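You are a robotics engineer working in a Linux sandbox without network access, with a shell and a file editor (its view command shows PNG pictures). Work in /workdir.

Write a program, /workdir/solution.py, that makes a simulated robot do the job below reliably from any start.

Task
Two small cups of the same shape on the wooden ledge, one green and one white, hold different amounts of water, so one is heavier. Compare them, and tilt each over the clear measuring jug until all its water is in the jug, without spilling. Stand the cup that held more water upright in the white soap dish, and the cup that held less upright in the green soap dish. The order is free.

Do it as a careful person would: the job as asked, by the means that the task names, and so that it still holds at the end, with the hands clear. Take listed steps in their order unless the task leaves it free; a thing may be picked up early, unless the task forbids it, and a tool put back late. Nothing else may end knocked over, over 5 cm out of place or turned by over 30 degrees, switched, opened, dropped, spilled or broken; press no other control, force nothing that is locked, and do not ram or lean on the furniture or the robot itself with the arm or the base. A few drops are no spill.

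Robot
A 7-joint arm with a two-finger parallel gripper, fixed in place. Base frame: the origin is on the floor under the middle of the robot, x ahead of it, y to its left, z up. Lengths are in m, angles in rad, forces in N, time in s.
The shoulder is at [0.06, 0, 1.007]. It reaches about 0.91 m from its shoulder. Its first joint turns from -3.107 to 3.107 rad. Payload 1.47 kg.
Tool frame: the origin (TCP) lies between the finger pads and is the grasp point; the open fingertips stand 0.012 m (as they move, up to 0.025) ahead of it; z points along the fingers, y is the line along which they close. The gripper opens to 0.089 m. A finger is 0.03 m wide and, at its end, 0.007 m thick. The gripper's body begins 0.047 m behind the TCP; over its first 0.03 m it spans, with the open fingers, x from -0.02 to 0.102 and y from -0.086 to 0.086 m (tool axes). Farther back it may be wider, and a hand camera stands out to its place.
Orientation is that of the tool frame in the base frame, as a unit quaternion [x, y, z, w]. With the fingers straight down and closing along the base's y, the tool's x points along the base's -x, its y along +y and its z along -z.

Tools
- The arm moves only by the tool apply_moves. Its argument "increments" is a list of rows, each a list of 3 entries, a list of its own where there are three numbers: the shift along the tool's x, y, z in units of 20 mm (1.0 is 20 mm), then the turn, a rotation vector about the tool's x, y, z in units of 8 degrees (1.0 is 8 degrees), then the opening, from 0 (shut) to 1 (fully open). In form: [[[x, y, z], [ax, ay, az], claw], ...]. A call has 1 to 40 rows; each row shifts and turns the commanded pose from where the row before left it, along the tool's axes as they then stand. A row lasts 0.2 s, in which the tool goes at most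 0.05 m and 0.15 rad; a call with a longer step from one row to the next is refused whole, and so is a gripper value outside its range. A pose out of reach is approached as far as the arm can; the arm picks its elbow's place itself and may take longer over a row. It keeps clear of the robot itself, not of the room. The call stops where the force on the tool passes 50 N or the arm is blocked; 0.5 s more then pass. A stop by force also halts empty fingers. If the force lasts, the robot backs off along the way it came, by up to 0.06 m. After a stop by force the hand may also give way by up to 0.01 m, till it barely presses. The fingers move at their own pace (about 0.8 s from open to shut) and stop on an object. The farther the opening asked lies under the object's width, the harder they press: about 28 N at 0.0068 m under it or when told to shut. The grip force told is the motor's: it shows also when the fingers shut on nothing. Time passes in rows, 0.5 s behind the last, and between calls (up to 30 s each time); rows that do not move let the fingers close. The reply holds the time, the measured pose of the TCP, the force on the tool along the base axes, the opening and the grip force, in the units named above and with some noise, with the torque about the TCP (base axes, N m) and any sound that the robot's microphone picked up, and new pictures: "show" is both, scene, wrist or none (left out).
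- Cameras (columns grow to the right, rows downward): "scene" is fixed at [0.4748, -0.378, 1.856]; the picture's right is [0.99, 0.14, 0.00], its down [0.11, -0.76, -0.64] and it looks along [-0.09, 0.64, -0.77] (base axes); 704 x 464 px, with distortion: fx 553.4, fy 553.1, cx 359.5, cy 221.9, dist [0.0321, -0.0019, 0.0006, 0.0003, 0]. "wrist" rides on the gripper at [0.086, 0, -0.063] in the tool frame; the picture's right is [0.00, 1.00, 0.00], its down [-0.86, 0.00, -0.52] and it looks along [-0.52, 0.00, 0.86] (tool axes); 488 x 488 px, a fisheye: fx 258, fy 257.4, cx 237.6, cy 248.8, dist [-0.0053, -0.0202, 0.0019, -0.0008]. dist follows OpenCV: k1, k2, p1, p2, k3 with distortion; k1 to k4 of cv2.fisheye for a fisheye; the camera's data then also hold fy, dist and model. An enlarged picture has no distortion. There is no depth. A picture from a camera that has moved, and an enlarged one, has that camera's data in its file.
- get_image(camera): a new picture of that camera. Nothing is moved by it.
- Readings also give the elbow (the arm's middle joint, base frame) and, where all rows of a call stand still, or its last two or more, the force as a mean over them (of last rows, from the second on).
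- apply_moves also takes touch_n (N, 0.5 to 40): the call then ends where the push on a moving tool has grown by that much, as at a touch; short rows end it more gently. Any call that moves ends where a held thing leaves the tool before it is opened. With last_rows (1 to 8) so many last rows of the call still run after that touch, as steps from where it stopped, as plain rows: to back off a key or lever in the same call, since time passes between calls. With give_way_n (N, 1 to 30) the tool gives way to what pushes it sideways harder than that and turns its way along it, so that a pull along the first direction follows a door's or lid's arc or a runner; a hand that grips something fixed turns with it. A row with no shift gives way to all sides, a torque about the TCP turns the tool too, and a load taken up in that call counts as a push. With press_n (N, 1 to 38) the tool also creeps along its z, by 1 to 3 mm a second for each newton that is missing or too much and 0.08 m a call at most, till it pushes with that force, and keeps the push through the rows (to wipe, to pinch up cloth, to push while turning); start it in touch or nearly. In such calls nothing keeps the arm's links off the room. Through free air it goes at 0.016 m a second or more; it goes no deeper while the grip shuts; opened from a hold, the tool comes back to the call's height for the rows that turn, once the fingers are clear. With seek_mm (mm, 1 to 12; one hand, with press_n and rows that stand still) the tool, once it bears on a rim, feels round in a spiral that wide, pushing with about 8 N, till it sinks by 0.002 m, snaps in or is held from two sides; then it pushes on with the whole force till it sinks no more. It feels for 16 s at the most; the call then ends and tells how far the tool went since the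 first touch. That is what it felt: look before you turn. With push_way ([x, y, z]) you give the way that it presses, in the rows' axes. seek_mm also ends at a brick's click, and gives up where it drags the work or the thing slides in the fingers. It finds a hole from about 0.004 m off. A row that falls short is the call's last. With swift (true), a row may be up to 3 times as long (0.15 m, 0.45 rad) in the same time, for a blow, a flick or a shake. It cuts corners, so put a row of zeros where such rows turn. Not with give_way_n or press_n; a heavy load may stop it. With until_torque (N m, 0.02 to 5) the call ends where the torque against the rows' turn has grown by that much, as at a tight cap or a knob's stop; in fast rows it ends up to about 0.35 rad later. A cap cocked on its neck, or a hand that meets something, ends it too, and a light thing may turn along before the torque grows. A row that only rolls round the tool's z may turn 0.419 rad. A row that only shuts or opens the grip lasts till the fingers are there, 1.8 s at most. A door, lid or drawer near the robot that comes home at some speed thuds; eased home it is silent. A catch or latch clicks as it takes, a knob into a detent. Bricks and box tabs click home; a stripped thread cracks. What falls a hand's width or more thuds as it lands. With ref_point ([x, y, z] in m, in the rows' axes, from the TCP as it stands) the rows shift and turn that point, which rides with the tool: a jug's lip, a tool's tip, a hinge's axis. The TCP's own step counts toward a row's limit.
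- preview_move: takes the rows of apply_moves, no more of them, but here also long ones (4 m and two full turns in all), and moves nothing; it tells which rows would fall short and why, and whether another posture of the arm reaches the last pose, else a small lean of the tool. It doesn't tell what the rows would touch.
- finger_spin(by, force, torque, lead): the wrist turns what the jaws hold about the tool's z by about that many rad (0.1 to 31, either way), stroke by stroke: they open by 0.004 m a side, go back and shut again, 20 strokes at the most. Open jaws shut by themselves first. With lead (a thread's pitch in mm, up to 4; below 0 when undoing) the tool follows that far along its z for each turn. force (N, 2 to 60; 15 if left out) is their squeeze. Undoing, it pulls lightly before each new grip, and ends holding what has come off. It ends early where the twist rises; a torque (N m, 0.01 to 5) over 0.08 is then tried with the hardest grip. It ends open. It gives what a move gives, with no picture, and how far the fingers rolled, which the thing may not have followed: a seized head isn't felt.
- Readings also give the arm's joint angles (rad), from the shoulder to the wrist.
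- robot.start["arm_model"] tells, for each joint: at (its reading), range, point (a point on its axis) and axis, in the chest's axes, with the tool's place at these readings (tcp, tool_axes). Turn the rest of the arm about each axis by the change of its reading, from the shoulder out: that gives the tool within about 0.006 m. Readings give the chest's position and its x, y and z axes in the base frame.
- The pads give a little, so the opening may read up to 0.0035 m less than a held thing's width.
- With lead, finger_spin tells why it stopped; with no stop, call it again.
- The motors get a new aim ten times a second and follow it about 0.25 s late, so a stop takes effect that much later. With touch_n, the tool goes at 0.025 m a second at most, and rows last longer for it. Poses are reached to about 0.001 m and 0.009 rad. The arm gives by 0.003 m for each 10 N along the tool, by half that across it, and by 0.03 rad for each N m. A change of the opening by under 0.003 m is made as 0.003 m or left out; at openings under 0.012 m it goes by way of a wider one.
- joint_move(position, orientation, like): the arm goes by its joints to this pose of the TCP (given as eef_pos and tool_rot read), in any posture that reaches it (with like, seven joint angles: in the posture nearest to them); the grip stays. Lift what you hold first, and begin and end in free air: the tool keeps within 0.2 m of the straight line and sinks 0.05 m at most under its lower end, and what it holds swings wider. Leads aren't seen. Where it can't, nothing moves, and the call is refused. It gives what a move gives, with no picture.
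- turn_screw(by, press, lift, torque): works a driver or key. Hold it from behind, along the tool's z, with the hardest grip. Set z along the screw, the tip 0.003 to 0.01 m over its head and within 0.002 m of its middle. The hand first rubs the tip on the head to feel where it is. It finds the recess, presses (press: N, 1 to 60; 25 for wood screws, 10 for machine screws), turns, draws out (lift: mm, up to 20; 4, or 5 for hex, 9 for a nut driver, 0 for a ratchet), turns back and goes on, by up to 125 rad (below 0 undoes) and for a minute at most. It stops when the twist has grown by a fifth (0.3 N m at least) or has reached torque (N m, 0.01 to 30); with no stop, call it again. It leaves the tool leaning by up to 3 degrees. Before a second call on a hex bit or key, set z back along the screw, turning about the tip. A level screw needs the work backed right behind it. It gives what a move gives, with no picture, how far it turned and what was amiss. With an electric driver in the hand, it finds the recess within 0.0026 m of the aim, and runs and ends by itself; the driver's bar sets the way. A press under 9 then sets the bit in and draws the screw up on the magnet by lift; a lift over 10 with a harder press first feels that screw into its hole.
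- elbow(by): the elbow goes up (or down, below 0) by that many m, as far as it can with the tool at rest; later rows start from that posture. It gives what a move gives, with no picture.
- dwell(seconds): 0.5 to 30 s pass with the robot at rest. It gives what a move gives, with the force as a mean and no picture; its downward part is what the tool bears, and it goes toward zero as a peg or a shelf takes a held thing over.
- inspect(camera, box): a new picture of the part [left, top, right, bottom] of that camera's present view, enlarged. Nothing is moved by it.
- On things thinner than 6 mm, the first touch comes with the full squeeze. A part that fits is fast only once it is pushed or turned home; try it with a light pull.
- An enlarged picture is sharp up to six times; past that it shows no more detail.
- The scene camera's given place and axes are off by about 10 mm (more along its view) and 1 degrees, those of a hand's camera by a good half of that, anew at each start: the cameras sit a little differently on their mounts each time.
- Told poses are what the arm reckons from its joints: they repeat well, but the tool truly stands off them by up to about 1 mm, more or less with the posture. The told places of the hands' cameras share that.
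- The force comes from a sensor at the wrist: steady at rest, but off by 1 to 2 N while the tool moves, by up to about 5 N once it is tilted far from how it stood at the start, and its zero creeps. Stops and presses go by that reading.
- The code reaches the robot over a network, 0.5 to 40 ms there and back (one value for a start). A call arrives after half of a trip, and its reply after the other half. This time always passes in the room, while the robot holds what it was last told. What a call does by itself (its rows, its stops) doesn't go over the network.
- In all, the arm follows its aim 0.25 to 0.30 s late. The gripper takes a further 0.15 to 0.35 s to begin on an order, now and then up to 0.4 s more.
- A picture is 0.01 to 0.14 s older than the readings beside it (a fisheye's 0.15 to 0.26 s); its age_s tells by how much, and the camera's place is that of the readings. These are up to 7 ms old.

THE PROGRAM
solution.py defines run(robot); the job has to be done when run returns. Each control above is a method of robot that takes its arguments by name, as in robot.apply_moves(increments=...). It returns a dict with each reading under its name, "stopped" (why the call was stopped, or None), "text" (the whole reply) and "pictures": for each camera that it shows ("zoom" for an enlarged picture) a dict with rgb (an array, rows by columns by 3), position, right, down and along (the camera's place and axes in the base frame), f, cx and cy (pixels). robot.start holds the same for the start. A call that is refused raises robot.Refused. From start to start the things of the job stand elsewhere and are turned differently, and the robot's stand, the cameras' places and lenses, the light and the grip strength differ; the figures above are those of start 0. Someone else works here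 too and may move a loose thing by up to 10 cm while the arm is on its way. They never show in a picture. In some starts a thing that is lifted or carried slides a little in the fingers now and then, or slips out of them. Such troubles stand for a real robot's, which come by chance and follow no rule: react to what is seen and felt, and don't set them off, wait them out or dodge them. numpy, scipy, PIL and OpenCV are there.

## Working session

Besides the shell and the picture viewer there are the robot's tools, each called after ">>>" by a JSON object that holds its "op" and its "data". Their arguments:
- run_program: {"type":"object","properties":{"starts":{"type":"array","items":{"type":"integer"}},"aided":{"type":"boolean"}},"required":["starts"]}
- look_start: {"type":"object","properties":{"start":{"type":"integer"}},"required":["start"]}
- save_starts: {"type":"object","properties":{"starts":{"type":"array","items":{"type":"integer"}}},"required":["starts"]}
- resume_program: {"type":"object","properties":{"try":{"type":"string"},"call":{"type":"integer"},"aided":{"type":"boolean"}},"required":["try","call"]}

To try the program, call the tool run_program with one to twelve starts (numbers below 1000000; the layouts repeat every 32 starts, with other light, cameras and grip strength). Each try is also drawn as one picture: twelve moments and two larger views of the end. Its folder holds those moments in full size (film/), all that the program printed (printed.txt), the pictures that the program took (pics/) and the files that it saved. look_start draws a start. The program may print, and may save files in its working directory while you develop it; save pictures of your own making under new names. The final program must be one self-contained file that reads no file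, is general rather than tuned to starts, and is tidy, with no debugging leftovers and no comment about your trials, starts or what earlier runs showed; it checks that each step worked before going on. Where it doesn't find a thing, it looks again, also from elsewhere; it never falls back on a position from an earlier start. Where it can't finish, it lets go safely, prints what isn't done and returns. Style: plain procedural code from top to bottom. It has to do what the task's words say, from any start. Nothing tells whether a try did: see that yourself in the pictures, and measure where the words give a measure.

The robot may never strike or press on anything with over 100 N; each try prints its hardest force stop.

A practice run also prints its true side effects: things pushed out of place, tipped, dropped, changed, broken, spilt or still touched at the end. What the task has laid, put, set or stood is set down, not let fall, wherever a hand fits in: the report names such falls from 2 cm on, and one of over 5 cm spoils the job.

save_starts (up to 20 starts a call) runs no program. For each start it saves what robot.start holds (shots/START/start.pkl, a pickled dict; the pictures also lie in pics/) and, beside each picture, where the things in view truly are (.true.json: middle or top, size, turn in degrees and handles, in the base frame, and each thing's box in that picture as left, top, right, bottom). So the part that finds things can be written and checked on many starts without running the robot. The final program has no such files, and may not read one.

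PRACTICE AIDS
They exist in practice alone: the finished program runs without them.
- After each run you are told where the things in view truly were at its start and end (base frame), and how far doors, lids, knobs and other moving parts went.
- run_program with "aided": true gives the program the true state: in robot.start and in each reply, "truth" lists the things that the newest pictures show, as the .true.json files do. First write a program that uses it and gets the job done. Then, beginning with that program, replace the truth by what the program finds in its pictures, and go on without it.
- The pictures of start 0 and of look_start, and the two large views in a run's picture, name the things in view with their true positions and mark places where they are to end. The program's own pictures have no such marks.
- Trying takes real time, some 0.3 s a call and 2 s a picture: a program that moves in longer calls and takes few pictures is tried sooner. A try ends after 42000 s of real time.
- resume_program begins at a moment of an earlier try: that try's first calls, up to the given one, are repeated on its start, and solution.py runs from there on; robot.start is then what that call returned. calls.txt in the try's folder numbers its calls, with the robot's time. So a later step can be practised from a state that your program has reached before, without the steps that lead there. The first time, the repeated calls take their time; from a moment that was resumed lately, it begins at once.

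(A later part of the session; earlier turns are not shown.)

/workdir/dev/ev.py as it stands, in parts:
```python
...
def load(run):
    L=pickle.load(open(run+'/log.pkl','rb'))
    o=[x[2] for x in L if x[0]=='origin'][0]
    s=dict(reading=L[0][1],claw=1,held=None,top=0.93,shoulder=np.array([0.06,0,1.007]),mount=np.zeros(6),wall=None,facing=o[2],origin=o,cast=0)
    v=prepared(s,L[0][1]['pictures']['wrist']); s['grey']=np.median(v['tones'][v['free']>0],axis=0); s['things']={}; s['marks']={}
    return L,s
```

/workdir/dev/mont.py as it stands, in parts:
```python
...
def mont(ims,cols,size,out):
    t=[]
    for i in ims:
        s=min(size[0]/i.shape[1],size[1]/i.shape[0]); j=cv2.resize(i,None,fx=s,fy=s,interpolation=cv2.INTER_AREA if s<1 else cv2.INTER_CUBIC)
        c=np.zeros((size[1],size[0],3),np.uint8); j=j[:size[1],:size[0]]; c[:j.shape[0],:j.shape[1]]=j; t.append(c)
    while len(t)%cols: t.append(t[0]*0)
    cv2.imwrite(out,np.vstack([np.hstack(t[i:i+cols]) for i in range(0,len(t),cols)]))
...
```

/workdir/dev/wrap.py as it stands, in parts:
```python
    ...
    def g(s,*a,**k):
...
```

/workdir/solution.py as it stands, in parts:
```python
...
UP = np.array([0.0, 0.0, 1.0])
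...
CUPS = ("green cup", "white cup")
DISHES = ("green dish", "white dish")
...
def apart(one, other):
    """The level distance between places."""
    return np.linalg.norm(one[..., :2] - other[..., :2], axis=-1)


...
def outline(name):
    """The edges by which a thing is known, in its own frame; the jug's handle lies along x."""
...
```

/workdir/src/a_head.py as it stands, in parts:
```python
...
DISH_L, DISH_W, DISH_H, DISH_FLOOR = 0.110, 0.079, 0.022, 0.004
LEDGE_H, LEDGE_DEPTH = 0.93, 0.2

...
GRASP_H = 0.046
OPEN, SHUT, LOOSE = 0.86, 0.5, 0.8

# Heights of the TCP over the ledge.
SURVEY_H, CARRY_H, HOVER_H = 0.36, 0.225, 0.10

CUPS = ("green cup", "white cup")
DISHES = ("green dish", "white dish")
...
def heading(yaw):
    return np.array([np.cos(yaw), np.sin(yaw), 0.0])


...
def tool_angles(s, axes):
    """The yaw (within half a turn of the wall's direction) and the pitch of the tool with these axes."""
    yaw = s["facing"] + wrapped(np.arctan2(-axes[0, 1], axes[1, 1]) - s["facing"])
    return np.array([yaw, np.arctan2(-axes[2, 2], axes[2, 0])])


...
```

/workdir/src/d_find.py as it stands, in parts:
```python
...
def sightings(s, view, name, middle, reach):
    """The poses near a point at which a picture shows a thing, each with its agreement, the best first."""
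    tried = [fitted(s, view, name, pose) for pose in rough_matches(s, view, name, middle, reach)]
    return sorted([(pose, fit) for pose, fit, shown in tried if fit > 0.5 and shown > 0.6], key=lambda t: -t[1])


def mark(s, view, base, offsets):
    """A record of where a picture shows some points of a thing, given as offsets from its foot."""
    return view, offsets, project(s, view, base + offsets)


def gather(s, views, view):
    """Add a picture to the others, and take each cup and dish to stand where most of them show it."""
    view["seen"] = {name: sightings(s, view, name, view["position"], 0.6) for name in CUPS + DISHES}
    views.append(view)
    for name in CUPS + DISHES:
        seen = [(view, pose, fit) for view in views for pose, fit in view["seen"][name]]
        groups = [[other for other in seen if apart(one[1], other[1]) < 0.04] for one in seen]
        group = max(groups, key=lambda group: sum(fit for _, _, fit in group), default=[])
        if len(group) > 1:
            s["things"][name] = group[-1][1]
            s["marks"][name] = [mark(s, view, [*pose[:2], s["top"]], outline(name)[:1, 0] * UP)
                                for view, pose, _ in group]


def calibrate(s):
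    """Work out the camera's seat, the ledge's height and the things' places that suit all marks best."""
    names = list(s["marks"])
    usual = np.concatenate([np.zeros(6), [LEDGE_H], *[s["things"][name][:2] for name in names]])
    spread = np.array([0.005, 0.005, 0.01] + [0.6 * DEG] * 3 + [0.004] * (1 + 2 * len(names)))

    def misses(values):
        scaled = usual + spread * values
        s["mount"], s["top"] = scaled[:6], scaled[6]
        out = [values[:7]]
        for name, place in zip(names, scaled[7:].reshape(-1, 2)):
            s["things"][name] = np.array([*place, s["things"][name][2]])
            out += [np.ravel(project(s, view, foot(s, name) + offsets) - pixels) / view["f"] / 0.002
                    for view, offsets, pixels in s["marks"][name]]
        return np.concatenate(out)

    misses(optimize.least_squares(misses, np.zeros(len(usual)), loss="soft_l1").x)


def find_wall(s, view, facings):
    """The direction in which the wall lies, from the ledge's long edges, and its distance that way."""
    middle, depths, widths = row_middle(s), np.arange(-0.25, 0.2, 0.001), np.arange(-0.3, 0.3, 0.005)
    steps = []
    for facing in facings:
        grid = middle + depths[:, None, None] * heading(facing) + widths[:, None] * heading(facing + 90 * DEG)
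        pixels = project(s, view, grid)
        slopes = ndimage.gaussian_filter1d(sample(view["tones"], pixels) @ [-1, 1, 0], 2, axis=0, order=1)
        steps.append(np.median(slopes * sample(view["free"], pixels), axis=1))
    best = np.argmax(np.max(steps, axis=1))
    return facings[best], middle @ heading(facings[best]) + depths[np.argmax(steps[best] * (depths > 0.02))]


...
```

```bash
cd /workdir && cat runs/010_start*/out.txt | cut -c1-400; cd dev; python3 - <<'E'
import pickle; from mont import mont
L=pickle.load(open('../runs/010_start0/log.pkl','rb'))
for a,st,p in L[:7]: print(a,st['wall'],st['facing'],st['things'],st['mount'].round(4))
mont([p['rgb'][...,::-1] for a,st,p in L[:6]],6,(320,320),'/tmp/m.png')
E
```

```text
 > survey () t 0.0
   SHORT 10.9 [-115.6   79.9   35.5]  0.0766 [-0.2, -0.2, -0.1] [0.583, -0.506, 0.173, 1.583, 0.155, 1.621, -0.129]
   SHORT 10.9 [-115.6   79.9   35.5]  0.0766 [-0.2, -0.2, -0.1] [0.583, -0.506, 0.173, 1.583, 0.155, 1.621, -0.129]
   SHORT 14.7 [-11.5 -25.9  34.8]  0.0766 [-0.2, -0.2, -0.1] [0.583, -0.506, 0.173, 1.581, 0.155, 1.621, -0.129]
   SHORT 14.7 [-11.5 -25.9  34.8]  0.0766 [-0.2, -0.2, -0.1] [0.583, -0.506, 0.173, 1.581, 0.155, 1.621, -0.129]
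   SHORT 18.6 [-225.3  185.9   34.7]  0.0766 [-0.3, -0.2, -0.1] [0.583, -0.506, 0.173, 1.581, 0.155, 1.621, -0.129]
   SHORT 18.6 [-225.3  185.9   34.7]  0.0766 [-0.3, -0.2, -0.1] [0.583, -0.506, 0.173, 1.581, 0.155, 1.621, -0.129]
   SHORT 22.0 [-119.6   81.2   34.7]  0.0766 [-0.2, -0.3, -0.1] [0.583, -0.506, 0.173, 1.581, 0.155, 1.621, -0.129]
   SHORT 22.0 [-119.6   81.2   34.7]  0.0766 [-0.2, -0.3, -0.1] [0.583, -0.506, 0.173, 1.581, 0.155, 1.621, -0.129]
   SHORT 25.3 [-90.3  41.5  34.8]  0.0766 [-0.2, -0.3, -0.1] [0.583, -0.506, 0.173, 1.581, 0.155, 1.621, -0.129]
   SHORT 25.3 [-90.3  41.5  34.8]  0.0766 [-0.2, -0.3, -0.1] [0.583, -0.506, 0.173, 1.581, 0.155, 1.621, -0.129]
   SHORT 29.6 [ 15.3 -64.1  34.9]  0.0766 [-0.1, -0.2, -0.1] [0.583, -0.506, 0.173, 1.581, 0.155, 1.621, -0.129]
   SHORT 29.6 [ 15.3 -64.1  34.9]  0.0766 [-0.1, -0.2, -0.1] [0.583, -0.506, 0.173, 1.581, 0.155, 1.621, -0.129]
   SHORT 33.7 [-198.5  147.6   35. ]  0.0766 [-0.1, -0.3, -0.2] [0.583, -0.506, 0.173, 1.581, 0.155, 1.621, -0.129]
   SHORT 33.7 [-198.5  147.6   35. ]  0.0766 [-0.1, -0.3, -0.2] [0.583, -0.506, 0.173, 1.581, 0.155, 1.621, -0.129]
   SHORT 37.1 [-92.6  42.7  35. ]  0.0766 [-0.2, -0.3, -0.2] [0.583, -0.506, 0.173, 1.581, 0.155, 1.621, -0.129]
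   SHORT 37.1 [-92.6  42.7  35. ]  0.0766 [-0.2, -0.3, -0.2] [0.583, -0.506, 0.173, 1.581, 0.155, 1.621, -0.129]
   SHORT 40.6 [-161.7  115.9   35. ]  0.0766 [-0.2, -0.3, -0.2] [0.583, -0.506, 0.173, 1.581, 0.155, 1.621, -0.129]
   SHORT 40.6 [-161.7  115.9   35. ]  0.0766 [-0.2, -0.3, -0.2] [0.583, -0.506, 0.173, 1.581, 0.155, 1.621, -0.129]
   SHORT 45.0 [-53.9  12.2  35. ]  0.0766 [-0.2, -0.2, -0.1] [0.583, -0.506, 0.173, 1.581, 0.155, 1.621, -0.129]
   SHORT 45.0 [-53.9  12.2  35. ]  0.0766 [-0.2, -0.2, -0.1] [0.583, -0.506, 0.173, 1.581, 0.155, 1.621, -0.129]
   SHORT 49.1 [-267.4  223.7   35. ]  0.0766 [-0.2, -0.2, -0.2] [0.583, -0.506, 0.173, 1.581, 0.155, 1.621, -0.129]
   SHORT 49.1 [-267.4  223.7   35. ]  0.0766 [-0.2, -0.2, -0.2] [0.583, -0.506, 0.173, 1.581, 0.155, 1.621, -0.129]
   SHORT 52.6 [-161.   118.3   35.1]  0.0766 [-0.3, -0.2, -0.2] [0.583, -0.506, 0.173, 1.581, 0.155, 1.621, -0.129]
   SHORT 52.6 [-161.   118.3   35.1]  0.0766 [-0.3, -0.2, -0.2] [0.583, -0.506, 0.173, 1.581, 0.155, 1.621, -0.129]
 < survey  False mount [ 2.7 -0.8  0.6 -5.3 12.1  0.2] top 0.9304 wall 0.603 facing 45.0 {'green c': '[0.537 0.13  0.   ]', 'white c': '[0.371 0.38  0.   ]', 'green d': '[0.279 0.466 2.82 ]', 'white d': '[0.65  0.061 0.81 ]'}
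 cpu 43.249040482
 > survey () t 0.0
   SHORT 13.8 [ -3.4 233.6  35.4]  0.0768 [-0.5, -0.3, 0.0] [0.749, -0.525, -0.283, 1.567, -0.264, 1.658, 0.216]
   SHORT 13.8 [ -3.4 233.6  35.4]  0.0768 [-0.5, -0.3, 0.0] [0.749, -0.525, -0.283, 1.567, -0.264, 1.658, 0.216]
   SHORT 17.4 [-108.9  133.3   35.5]  0.0768 [-0.6, -0.2, 0.1] [0.749, -0.525, -0.283, 1.567, -0.264, 1.658, 0.216]
   SHORT 17.4 [-108.9  133.3   35.5]  0.0768 [-0.6, -0.2, 0.1] [0.749, -0.525, -0.283, 1.567, -0.264, 1.658, 0.216]
   SHORT 21.1 [103.1 345.4  35.6]  0.0768 [-0.5, -0.3, -0.1] [0.749, -0.525, -0.283, 1.567, -0.264, 1.658, 0.216]
   SHORT 21.1 [103.1 345.4  35.6]  0.0768 [-0.5, -0.3, -0.1] [0.749, -0.525, -0.283, 1.567, -0.264, 1.658, 0.216]
   SHORT 24.3 [ -2.4 239.9  35.7]  0.0768 [-0.6, -0.3, -0.1] [0.749, -0.525, -0.283, 1.567, -0.264, 1.658, 0.216]
   SHORT 24.3 [ -2.4 239.9  35.7]  0.0768 [-0.6, -0.3, -0.1] [0.749, -0.525, -0.283, 1.567, -0.264, 1.658, 0.216]
   SHORT 27.8 [-42.8 208.6  35.8]  0.0768 [-0.7, -0.4, 0.3] [0.749, -0.525, -0.283, 1.567, -0.264, 1.658, 0.216]
   SHORT 27.8 [-42.8 208.6  35.8]  0.0768 [-0.7, -0.4, 0.3] [0.749, -0.525, -0.283, 1.567, -0.264, 1.658, 0.216]
   SHORT 32.1 [-150.4  105.5   35.9]  0.0768 [-0.6, 0.0, 0.1] [0.749, -0.525, -0.283, 1.567, -0.264, 1.658, 0.216]
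   SHORT 32.1 [-150.4  105.5   35.9]  0.0768 [-0.6, 0.0, 0.1] [0.749, -0.525, -0.283, 1.567, -0.264, 1.658, 0.216]
   SHORT 36.0 [ 65.8 314.4  35.9]  0.0768 [-0.5, -0.2, 0.0] [0.749, -0.525, -0.283, 1.567, -0.264, 1.658, 0.216]
   SHORT 36.0 [ 65.8 314.4  35.9]  0.0768 [-0.5, -0.2, 0.0] [0.749, -0.525, -0.283, 1.567, -0.264, 1.658, 0.216]
   SHORT 39.6 [-41.3 210.8  36. ]  0.0768 [-0.7, -0.1, 0.0] [0.749, -0.525, -0.283, 1.567, -0.264, 1.658, 0.216]
   SHORT 39.6 [-41.3 210.8  36. ]  0.0768 [-0.7, -0.1, 0.0] [0.749, -0.525, -0.283, 1.567, -0.264, 1.658, 0.216]
   SHORT 43.1 [ 34.5 278.8  36. ]  0.0768 [-0.5, -0.2, 0.2] [0.749, -0.525, -0.283, 1.567, -0.264, 1.658, 0.216]
   SHORT 43.1 [ 34.5 278.8  36. ]  0.0768 [-0.5, -0.2, 0.2] [0.749, -0.525, -0.283, 1.567, -0.264, 1.658, 0.216]
   SHORT 47.6 [-71.  172.7  36.1]  0.0768 [-0.7, 0.0, 0.1] [0.749, -0.525, -0.283, 1.567, -0.264, 1.658, 0.216]
   SHORT 47.6 [-71.  172.7  36.1]  0.0768 [-0.7, 0.0, 0.1] [0.749, -0.525, -0.283, 1.567, -0.264, 1.658, 0.216]
   SHORT 51.8 [142.1 384.   36.1]  0.0768 [-0.5, -0.3, 0.0] [0.749, -0.525, -0.283, 1.567, -0.264, 1.658, 0.216]
   SHORT 51.8 [142.1 384.   36.1]  0.0768 [-0.5, -0.3, 0.0] [0.749, -0.525, -0.283, 1.567, -0.264, 1.658, 0.216]
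   SHORT 55.5 [ 35.7 278.4  36.2]  0.0768 [-0.4, -0.1, 0.0] [0.749, -0.525, -0.283, 1.567, -0.264, 1.658, 0.216]
   SHORT 55.5 [ 35.7 278.4  36.2]  0.0768 [-0.4, -0.1, 0.0] [0.749, -0.525, -0.283, 1.567, -0.264, 1.658, 0.216]
 < survey  False mount [11.7  6.3 -0.3 -4.9 -7.1 -6.4] top 0.9292 wall 0.603 facing -43.7 {'green c': '[ 0.361 -0.344  0.   ]', 'white c': '[ 0.615 -0.2    0.   ]', 'green d': '[ 0.644 -0.033  1.299]', 'white d': '[ 0.274 -0.431  2.374]'}
 cpu 43.222208085
['_run_code', '<module>', 'run', 'run', 'survey'] None 0.0 {} [0. 0. 0. 0. 0. 0.]
['<module>', 'run', 'run', 'survey', 'look'] None 0.0 {} [0. 0. 0. 0. 0. 0.]
['<module>', 'run', 'run', 'survey', 'look'] 0.6031558921695418 0.7944135377921424 {'green cup': array([0.52304, 0.13432, 0.     ]), 'white cup': array([0.36352, 0.3819 , 0.     ]), 'green dish': array([0.27098   , 0.46912   , 2.82045207]), 'white dish': array([0.63898   , 0.0656    , 0.80634211])} [0. 0. 0. 0. 0. 0.]
['<module>', 'run', 'run', 'survey', 'look'] 0.6056344962187272 0.7900502146621566 {'green cup': array([0.52673169, 0.13553816, 0.        ]), 'white cup': array([0.3672676 , 0.38244222, 0.        ]), 'green dish': array([0.27478141, 0.46886791, 2.82045207]), 'white dish': array([0.64175787, 0.0664674 , 0.79587014])} [ 0.001  -0.0025  0.0014  0.0011  0.0035  0.001 ]
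['<module>', 'run', 'run', 'survey', 'look'] 0.6056344962187272 0.7900502146621566 {'green cup': array([0.5289052 , 0.13466831, 0.        ]), 'white cup': array([0.36787438, 0.38303952, 0.        ]), 'green dish': array([0.27464261, 0.46978763, 2.82045207]), 'white dish': array([0.64408351, 0.06548629, 0.79587014])} [ 0.0018 -0.0041  0.0008  0.003   0.0066  0.001 ]
['<module>', 'run', 'run', 'survey', 'look'] 0.6056344962187272 0.7900502146621566 {'green cup': array([0.53226691, 0.13396129, 0.        ]), 'white cup': array([0.36868455, 0.38295264, 0.        ]), 'green dish': array([0.27488902, 0.46965163, 2.82045207]), 'white dish': array([0.64522406, 0.0649962 , 0.79587014])} [ 0.002  -0.0051 -0.0002  0.0044  0.01    0.0002]
['<module>', 'run', 'run', 'survey', 'look'] 0.6128177915868626 0.7944135377921424 {'green cup': array([0.53339541, 0.13351785, 0.        ]), 'white cup': array([0.3691558 , 0.38248389, 0.        ]), 'green dish': array([0.27622012, 0.46912275, 2.82045207]), 'white dish': array([0.64542117, 0.06477463, 0.79587014])} [ 0.0019 -0.0048 -0.0007  0.0066  0.0132 -0.    ]
```

View /tmp/m.png

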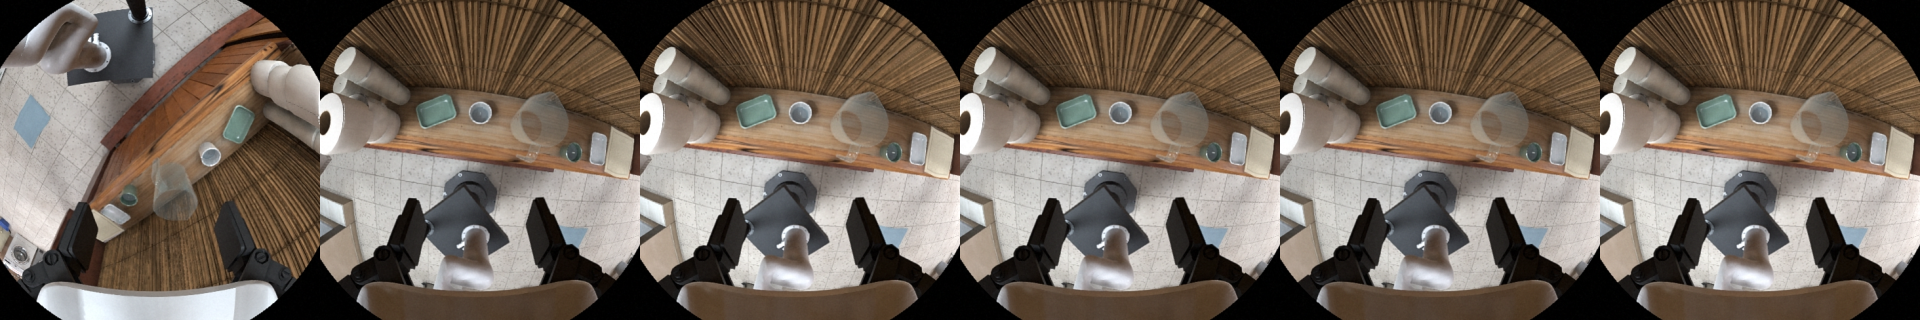

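```bash
cd /workdir && python3 - <<'E'
s=open('src/a_head.py').read()
s=s.replace("np.arctan2(-axes[0, 1], axes[1, 1])","np.arctan2(axes[0, 1], -axes[1, 1])")
s=s.replace("OPEN, SHUT, LOOSE = 0.86, 0.5, 0.8","SPAN = 0.089\nOPEN, SHUT, LOOSE = 0.86, 0.5, 0.8")
s=s.replace("# Heights of the TCP over the ledge.","# Heights of the TCP over the ledge, and its least distance from the wall on the way.").replace("0.36, 0.225, 0.10\n","0.36, 0.225, 0.10\nWALL_ROOM = 0.06\n")
open('src/a_head.py','w').write(s)
E
cat src/*.py dev/wrap.py > solution.py
```

```text
(no output)
```

>>> {"op": "run_program", "data": {"starts": [8], "aided": true}}

```text
start 8: the program ran to its end; ended at 121 s after 36 calls; force stops 0; side effects: none; picture: runs/011_start8/film.png
truly, at the start (base frame, m): candle cup middle [0.364, -0.346, 0.956], turned -102.0 degrees; measuring jug middle [0.476, -0.252, 1.002], turned -46.0 degrees; soap dish middle [0.276, -0.431, 0.941], turned -45.0 degrees; candle cup middle [0.624, -0.196, 0.956], turned -55.0 degrees; soap dish middle [0.653, -0.027, 0.941], turned 74.0 degrees; toilet roll middle [0.732, 0.086, 1.172], turned -115.0 degrees
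truly, at the end (base frame, m): candle cup middle [0.364, -0.346, 0.956], turned -102.0 degrees; measuring jug middle [0.476, -0.252, 1.002], turned -46.0 degrees; soap dish middle [0.276, -0.431, 0.941], turned -45.0 degrees; candle cup middle [0.624, -0.196, 0.956], turned -55.0 degrees; soap dish middle [0.653, -0.027, 0.941], turned 74.0 degrees; beige face flannel middle [0.168, -0.547, 0.933], its own corners [[0.16, -0.675, 0.933], [0.294, -0.558, 0.933], [0.177, -0.424, 0.933], [0.044, -0.54, 0.933]], 100% lying open
Nothing is done: the water in the cups could not be compared.
```

```bash
cd /workdir && cut -c1-230 runs/011_start8/out.txt | head -110
```

```text
 > survey () t 0.0
 < survey  True mount [ 31.1   8.8 -10.3   6.2 -25.9  35.7] top 0.9178 wall 0.603 facing -47.3 {'green c': '[ 0.355 -0.346  0.   ]', 'white c': '[ 0.619 -0.2    0.   ]', 'green d': '[ 0.651 -0.031  1.239]', 'white d': '[ 0.266 -0.
 > hover_over (green cup) t 44.4
   > find (clear jug,green cup) t 44.4
   < find  True  {'green c': '[ 0.342 -0.355  0.   ]', 'white c': '[ 0.62  -0.211  0.   ]', 'green d': '[ 0.659 -0.036  1.229]', 'white d': '[ 0.248 -0.438  2.321]', 'clear j': '[ 0.453 -0.255  5.376]'}
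   < freest_yaw ([ 0.342 -0.355  0.964],0.7854,0.07654,green cup) -0.4762 yaw 20 gaps [0.074 0.033]
   UNWIND [0.246, -1.066, -0.873, 2.32, -0.848, 0.874, 0.155] -> [-0.614, -0.593, -0.333, 2.372, 0.262, 0.642, -0.648] None
   < still_there ({},green cup) False ([ 0.342 -0.357  0.   ],0.3889,1.0)
   > find (clear jug,green cup) t 67.0
   < find  True  {'green c': '[ 0.342 -0.355  0.   ]', 'white c': '[ 0.62  -0.211  0.   ]', 'green d': '[ 0.659 -0.036  1.229]', 'white d': '[ 0.248 -0.438  2.321]', 'clear j': '[ 0.453 -0.255  5.376]'}
   < freest_yaw ([ 0.342 -0.355  0.964],0.7854,0.07654,green cup) -0.4762 yaw 20 gaps [0.074 0.033]
   < still_there ({},green cup) False ([ 0.345 -0.358  0.   ],0.5452,1.0)
   > find (clear jug,green cup) t 84.8
   < find  True  {'green c': '[ 0.342 -0.355  0.   ]', 'white c': '[ 0.62  -0.211  0.   ]', 'green d': '[ 0.659 -0.036  1.229]', 'white d': '[ 0.248 -0.438  2.321]', 'clear j': '[ 0.453 -0.255  5.376]'}
   < freest_yaw ([ 0.342 -0.355  0.964],0.7854,0.07654,green cup) -0.4762 yaw 20 gaps [0.074 0.033]
   < still_there ({},green cup) False ([ 0.346 -0.357  0.   ],0.538,1.0)
   > find (clear jug,green cup) t 102.7
   < find  True  {'green c': '[ 0.342 -0.355  0.   ]', 'white c': '[ 0.62  -0.211  0.   ]', 'green d': '[ 0.659 -0.036  1.229]', 'white d': '[ 0.248 -0.438  2.321]', 'clear j': '[ 0.453 -0.255  5.376]'}
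   < freest_yaw ([ 0.342 -0.355  0.964],0.7854,0.07654,green cup) -0.4762 yaw 20 gaps [0.074 0.033]
   < still_there ({},green cup) False ([ 0.346 -0.357  0.   ],0.515,1.0)
 < hover_over  False mount [ 31.1   8.8 -10.3   6.2 -25.9  35.7] top 0.9178 wall 0.603 facing -47.3
 cpu 25.410569477
```

```bash
cd /workdir && python3 - <<'E'
s=open('src/d_find.py').read()
a=s.index('def gather'); b=s.index('def calibrate')
s=s[:a]+'''def gather(s, views, view):
    """Add a picture to the others, and take each cup and dish to stand where most of them show it."""
    views.append(view)
    for name in CUPS + DISHES:
        view[name] = [(pose, fit, mark(s, view, [*pose[:2], s["top"]], outline(name)[:1, 0] * UP))
                      for pose, fit in sightings(s, view, name, view["position"], 0.6)]
        groups = [[min(other[name], key=lambda seen: apart(seen[0], pose)) for other in views
                   if any(apart(seen[0], pose) < 0.04 for seen in other[name])]
                  for one in views for pose, _, _ in one[name]]
        group = max(groups, key=lambda group: sum(fit for _, fit, _ in group), default=[])
        if len(group) > 1:
            s["things"][name], s["marks"][name] = group[-1][0], [record for _, _, record in group]


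'''+s[b:]
open('src/d_find.py','w').write(s)
E
cat src/*.py dev/wrap.py > solution.py
```

```text
(no output)
```

>>> {"op": "run_program", "data": {"starts": [8], "aided": true}}

```text
start 8: the program ran to its end; ended at 242 s after 92 calls; force stops 0; side effects: none; picture: runs/012_start8/film.png
truly, at the start (base frame, m): candle cup middle [0.364, -0.346, 0.956], turned -102.0 degrees; measuring jug middle [0.476, -0.252, 1.002], turned -46.0 degrees; soap dish middle [0.276, -0.431, 0.941], turned -45.0 degrees; candle cup middle [0.624, -0.196, 0.956], turned -55.0 degrees; soap dish middle [0.653, -0.027, 0.941], turned 74.0 degrees; toilet roll middle [0.732, 0.086, 1.172], turned -115.0 degrees
truly, at the end (base frame, m): candle cup middle [0.275, -0.433, 0.96], turned -168.0 degrees; measuring jug middle [0.476, -0.252, 1.002], turned -46.0 degrees; soap dish middle [0.276, -0.431, 0.941], turned -45.0 degrees; candle cup middle [0.654, -0.026, 0.96], turned 9.0 degrees; soap dish middle [0.653, -0.027, 0.941], turned 74.0 degrees; toilet roll middle [0.732, 0.086, 1.172], turned -115.0 degrees; toilet roll middle [0.759, 0.083, 1.075], turned -65.0 degrees; air freshener can middle [0.805, -0.006, 1.075], turned 15.0 degrees; toilet roll middle [0.764, 0.096, 0.978], turned -105.0 degrees; tall pillar candle middle [0.879, 0.076, 1.025], turned -45.0 degrees
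green cup: 24 mm of water, white cup: 16 mm of water
The green cup is emptied into the jug and stands in the white dish.
The white cup is emptied into the jug and stands in the green dish.
```

```bash
cd /workdir && cut -c1-170 runs/012_start8/out.txt | head -110
```

```text
 > survey () t 0.0
 < survey  True mount [ 8.3  3.6 -5.2  2.5 -5.4 -2.3] top 0.9320 wall 0.603 facing -45.1 {'green c': '[ 0.362 -0.344  0.   ]', 'white c': '[ 0.618 -0.196  0.   ]', 'green
 > hover_over (green cup) t 43.5
   > find (clear jug,green cup) t 43.5
   < find  True  {'green c': '[ 0.362 -0.344  0.   ]', 'white c': '[ 0.618 -0.196  0.   ]', 'green d': '[ 0.649 -0.028  1.274]', 'white d': '[ 0.273 -0.428  2.356]', 'cle
   < freest_yaw ([ 0.362 -0.344  0.978],0.7854,0.07654,green cup) -0.001119 yaw 45 gaps [0.055 0.036]
   UNWIND [0.49, -1.164, -0.96, 2.11, -0.635, 1.08, -0.358] -> [-0.262, -0.522, -0.679, 2.133, 0.36, 0.967, -1.094] None
   < still_there ({},green cup) True ([ 0.363 -0.347  0.   ],0.8147,1.0)
   < fit_cup ({},[ 0.362 -0.344  0.985]) ([ 0.362 -0.347  0.981],,0.7337) 
   < water_depth ({},[ 0.362 -0.347  0.981],) 0.0235 
 < hover_over  True mount [ 6.2  3.2 -5.3  5.1 -1.7 -3.6] top 0.9289 wall 0.603 facing -45.1
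 > hover_over (white cup) t 62.7
   > find (clear jug,white cup) t 66.6
   < find  True  {'green c': '[ 0.362 -0.346  0.   ]', 'white c': '[ 0.621 -0.196  0.   ]', 'green d': '[ 0.652 -0.027  1.274]', 'white d': '[ 0.274 -0.431  2.356]', 'cle
   < freest_yaw ([ 0.621 -0.196  0.975],0.7854,0.07654,white cup) -0.7865 yaw 0 gaps [-0.002  0.008]
   < still_there ({},white cup) True ([ 0.62  -0.196  0.   ],0.699,1.0)
   < fit_cup ({},[ 0.621 -0.196  0.982]) ([ 0.621 -0.197  0.982],,0.6571) 
   < water_depth ({},[ 0.621 -0.197  0.982],) 0.016 
 < hover_over  True mount [ 5.7  3.5 -5.6  5.2 -0.6 -2.3] top 0.9291 wall 0.603 facing -45.1
 > serve (white cup,green dish) t 81.9
   > pick_up (white cup) t 81.9
     < still_there ({},white cup) True ([ 0.621 -0.197  0.   ],0.7441,0.9277344)
       < fit_cup ({},[ 0.596 -0.172  1.161],0.4189,0.016) ([ 0.597 -0.173  1.161],,0.6843) 
       < water_depth ({},[ 0.597 -0.173  1.161],) 0.016 
     < check_grip (white cup) ({},0.016) held [ 5.3 -4. ] 44.7 TRUE tilt 0 pitch 44.7 [-11.1  -0.9  14.5]
   < pick_up  True 
   > pour (white cup) t 95.6
     < freest_pour (white cup) (-2.357,0,0.007) way -90 gaps [0.034 0.021]
       < fit_cup ({},[ 0.467 -0.226  1.147],0.4189,0.016) ([ 0.467 -0.225  1.147],,0.6158) 
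       < water_depth ({},[ 0.467 -0.225  1.147],) 0.015 
     < check_grip (white cup) ({},0.015) held [ 4.9 -4.1] 44.4 TRUE tilt 0 pitch 44.6 [-11.7  -0.4  14.2]
     < still_there ({},clear jug) True ([ 0.466 -0.239  5.452],0.8511,0.40093198)
       < fit_cup ({},[ 0.467 -0.225  1.146],0.4189,0) ([ 0.466 -0.225  1.146],,0.5845) 
       < water_depth ({},[ 0.466 -0.225  1.146],) -0.0005 
     < check_grip (white cup) ({},-0.0005) held [ 4.7 -3.3] 45.0 TRUE tilt 0 pitch 44.3 [-12.2  -0.6  14.9]
   < pour  True 
   > put_in (white cup,green dish) t 116.9
     < freest_yaw ([ 0.651 -0.027  0.979],0.786,0.0712,white cup) 0.3479 yaw 65 gaps [0.065 0.042]
       < fit_cup ({},[ 0.652 -0.027  1.035],0.4189,0) ([ 0.652 -0.028  1.036],,0.611) 
       < water_depth ({},[ 0.652 -0.028  1.036],) -0.0005 
     < check_grip (white cup) ({},-0.0005) held [ 4.7 -3.9] 44.9 TRUE tilt 1 pitch 45.2 [-10.8   0.1  15.7]
     < still_there ({},green dish) True ([ 0.651 -0.028  1.302],0.8112,0.125)
     > set_down (white cup,[ 0.651 -0.027  0.933]) t 134.1
       SHORT 139.8 [ 0.3 -0.  10.9] stopped in row 13: the force on the tool changed by as much as was asked; the commanded po 0.0585 [-1.0, -0.9, 0.6] 
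     < set_down  True 
   < put_in  True 
   > stands_in (white cup,green dish) t 146.5
     > find (green dish,white cup) t 146.5
     < find  True  {'green c': '[ 0.362 -0.346  0.   ]', 'white c': '[ 0.651 -0.027  0.   ]', 'green d': '[ 0.651 -0.027  1.274]', 'white d': '[ 0.273 -0.431  2.356]', 'c
   < stands_in  True 
 < serve  True 
 > serve (green cup,white dish) t 151.4
   > pick_up (green cup) t 151.4
     > hover_over (green cup) t 151.4
       > find (clear jug,green cup) t 151.4
       < find  True  {'green c': '[ 0.362 -0.346  0.   ]', 'white c': '[ 0.651 -0.027  0.   ]', 'green d': '[ 0.651 -0.027  1.274]', 'white d': '[ 0.273 -0.431  2.356]', 
       < freest_yaw ([ 0.362 -0.346  0.975],0.7854,0.07654,green cup) -0.001119 yaw 45 gaps [0.053 0.037]
       UNWIND [0.068, -0.724, -0.881, 2.161, 0.019, 0.906, -0.833] -> [-0.262, -0.527, -0.682, 2.15, 0.365, 0.951, -1.091] None
       < still_there ({},green cup) True ([ 0.363 -0.345  0.   ],0.8433,1.0)
       < fit_cup ({},[ 0.362 -0.346  0.982]) ([ 0.362 -0.345  0.982],,0.732) 
       < water_depth ({},[ 0.362 -0.345  0.982],) 0.023 
     < hover_over  True mount [ 6.1  4.1 -4.7  7.7 -1.4 -2. ] top 0.9280 wall 0.603 facing -45.1
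     < still_there ({},green cup) True ([ 0.363 -0.346  0.   ],0.8248,0.89646405)
       < fit_cup ({},[ 0.363 -0.346  1.16 ],0.4189,0.023) ([ 0.362 -0.347  1.159],,0.6852) 
       < water_depth ({},[ 0.362 -0.347  1.159],) 0.023 
     < check_grip (green cup) ({},0.023) held [ 4.2 -5. ] 45.3 TRUE tilt 0 pitch 44.8 [-11.1   0.5  12.8]
   < pick_up  True 
   > pour (green cup) t 182.0
     < freest_pour (green cup) (0.7843,0,0.007) way 90 gaps [0.034 0.02 ]
       < fit_cup ({},[ 0.447 -0.245  1.145],0.4189,0.023) ([ 0.448 -0.246  1.145],,0.7032) 
       < water_depth ({},[ 0.448 -0.246  1.145],) 0.023 
     < check_grip (green cup) ({},0.023) held [ 4.3 -4.9] 45.5 TRUE tilt 1 pitch 45.5 [-10.7   0.4  13.4]
     < still_there ({},clear jug) True ([ 0.465 -0.242  5.473],0.767,0.5652174)
       < fit_cup ({},[ 0.447 -0.245  1.145],0.4189,0) ([ 0.448 -0.247  1.145],,0.6799) 
       < water_depth ({},[ 0.448 -0.247  1.145],) -0.001 
     < check_grip (green cup) ({},-0.001) held [ 3.9 -4.4] 45.2 TRUE tilt 1 pitch 46.0 [-11.3   1.   13.8]
   < pour  True 
   > put_in (green cup,white dish) t 201.1
     < freest_yaw ([ 0.273 -0.431  0.978],0.7885,0.0712,green cup) -1.136 yaw -20 gaps [0.069 0.115]
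       < fit_cup ({},[ 0.274 -0.432  1.035],0.4189,0) ([ 0.272 -0.433  1.036],,0.6802) 
       < water_depth ({},[ 0.272 -0.433  1.036],) -0.0005 
     < check_grip (green cup) ({},-0.0005) held [ 4.  -4.8] 45.3 TRUE tilt 0 pitch 45.0 [-11.1  -0.7  13.7]
     < still_there ({},white dish) True ([ 0.274 -0.43   2.356],0.8249,0.2361111)
     > set_down (green cup,[ 0.273 -0.431  0.932]) t 216.1
       SHORT 222.0 [-0.2 -0.6 10.9] stopped in row 13: the force on the tool changed by as much as was asked; the commanded po 0.058 [-0.7, 0.2, 1.8] 
     < set_down  True 
   < put_in  True 
   > stands_in (green cup,white dish) t 228.7
     > find (white dish,green cup) t 228.7
     < find  True  {'green c': '[ 0.273 -0.431  0.   ]', 'white c': '[ 0.651 -0.027  0.   ]', 'green d': '[ 0.652 -0.027  1.274]', 'white d': '[ 0.273 -0.431  2.356]', 'c
   < stands_in  True 
 < serve  True 
 > stands_in (green cup,white dish) t 232.1
   > find (white dish,green cup) t 232.1
   < find  True  {'green c': '[ 0.273 -0.431  0.   ]', 'white c': '[ 0.651 -0.027  0.   ]', 'green d': '[ 0.652 -0.027  1.274]', 'white d': '[ 0.273 -0.431  2.356]', 'cle
 < stands_in  True 
 > stands_in (white cup,green dish) t 235.1
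   > find (green dish,white cup) t 235.1
   < find  True  {'green c': '[ 0.273 -0.431  0.   ]', 'white c': '[ 0.651 -0.027  0.   ]', 'green d': '[ 0.652 -0.027  1.274]', 'white d': '[ 0.273 -0.431  2.356]', 'cle
 < stands_in  True 
 cpu 37.724492487
```

View /workdir/runs/012_start8/film.png

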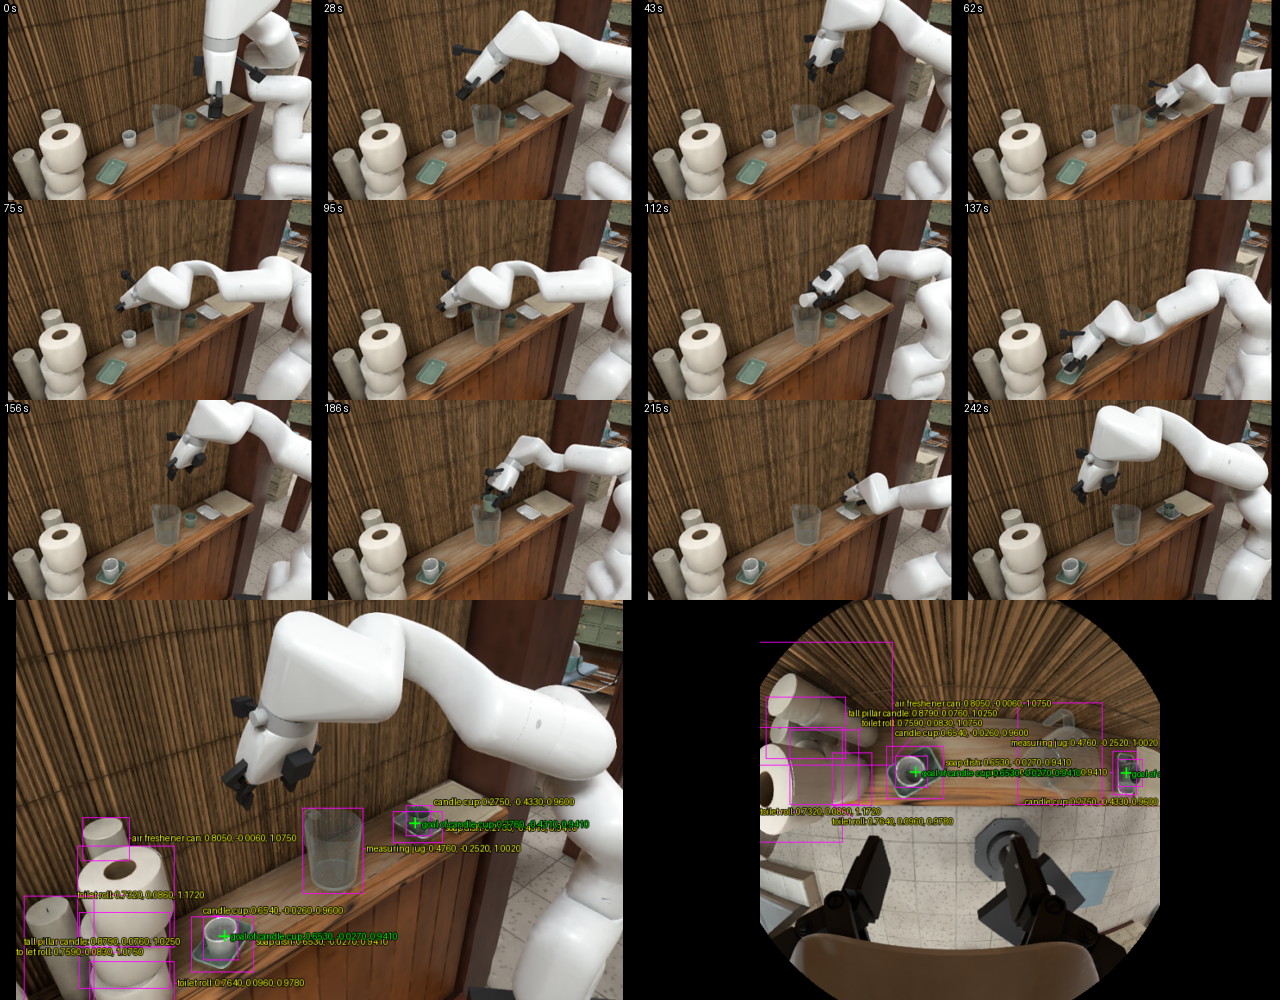

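```bash
cd /workdir && python3 - <<'E'
s=open('src/a_head.py').read().replace("LEDGE_H, LEDGE_DEPTH = 0.93, 0.2","LEDGE_H, LEDGE_DEPTH, LEDGE_SLIT = 0.93, 0.2, 0.004"); open('src/a_head.py','w').write(s)
s=open('src/d_find.py').read().replace('''    return facings[best], middle @ heading(facings[best]) + depths[np.argmax(steps[best] * (depths > 0.02))]''','''    back_edge = depths[np.argmax(steps[best] * (depths > 0.02))]
    return facings[best], middle @ heading(facings[best]) + back_edge + LEDGE_SLIT'''); open('src/d_find.py','w').write(s)
E
cat > dev/sum.py <<'E'
import sys,glob,re
for run in sorted(glob.glob('/workdir/runs/%s_start*'%sys.argv[1]),key=lambda r:int(r.split('start')[-1])):
    try: L=open(run+'/out.txt').read().splitlines()
    except Exception as e: print(run,e); continue
    st={}; gp=[]; held=[]; odd=[]; fc=[]; td=[]; un=0; wd=[]
    for i,l in enumerate(L):
        l=l.strip()
        m=re.match(r'< still_there \(\{\},\w+ (\w+)\) (\w+) \(.*\],([-\d.e]+),([-\d.e]+)\)',l)
        if m:
            if m[2]=='True': st.setdefault(m[1],[]).append(float(m[3]))
            else: odd.append(l)
        elif 'gaps' in l: gp.append([float(x) for x in l.split('gaps')[1].strip(' []').split()])
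        elif l.startswith('< check_grip'):
            if 'held' in l: held.append(l.split('held')[1].split('TRUE')[0].split(']')[1].strip()[:-2])
            wd.append(re.search(r'\(\{\},([^)]*)\)',l)[1])
        elif l.startswith('< fit_cup'): fc.append(float(l.split(',')[-1].strip(') ')))
        elif l.startswith('SHORT') and 'set_down' in L[i-1] and 'True' in L[i+1]: td.append(l.split(']')[0].split()[-1])
        elif l.startswith('UNWIND'): un+=1
        elif l.startswith(('SHORT','SOUND','Trace','File')) or 'Error' in l or (l.startswith('<') and ' False' in l[:20]): odd.append(l[:170])
    print(run.split('/')[-1],'fits',{k:round(min(v),2) for k,v in st.items()},'rim',min(fc or [0]),'gaps',[min(g[k] for g in gp) for k in (0,1)] if gp else '','pitch',' '.join(held),'depth',' '.join(w if w=='None' else '%.0f'%(float(w)*1000) for w in wd),'touch',*td,'unw',un)
    for o in odd[:int(sys.argv[2]) if len(sys.argv)>2 else 6]: print('     ',o)
E
cat src/*.py dev/wrap.py > solution.py
```

```text
(no output)
```

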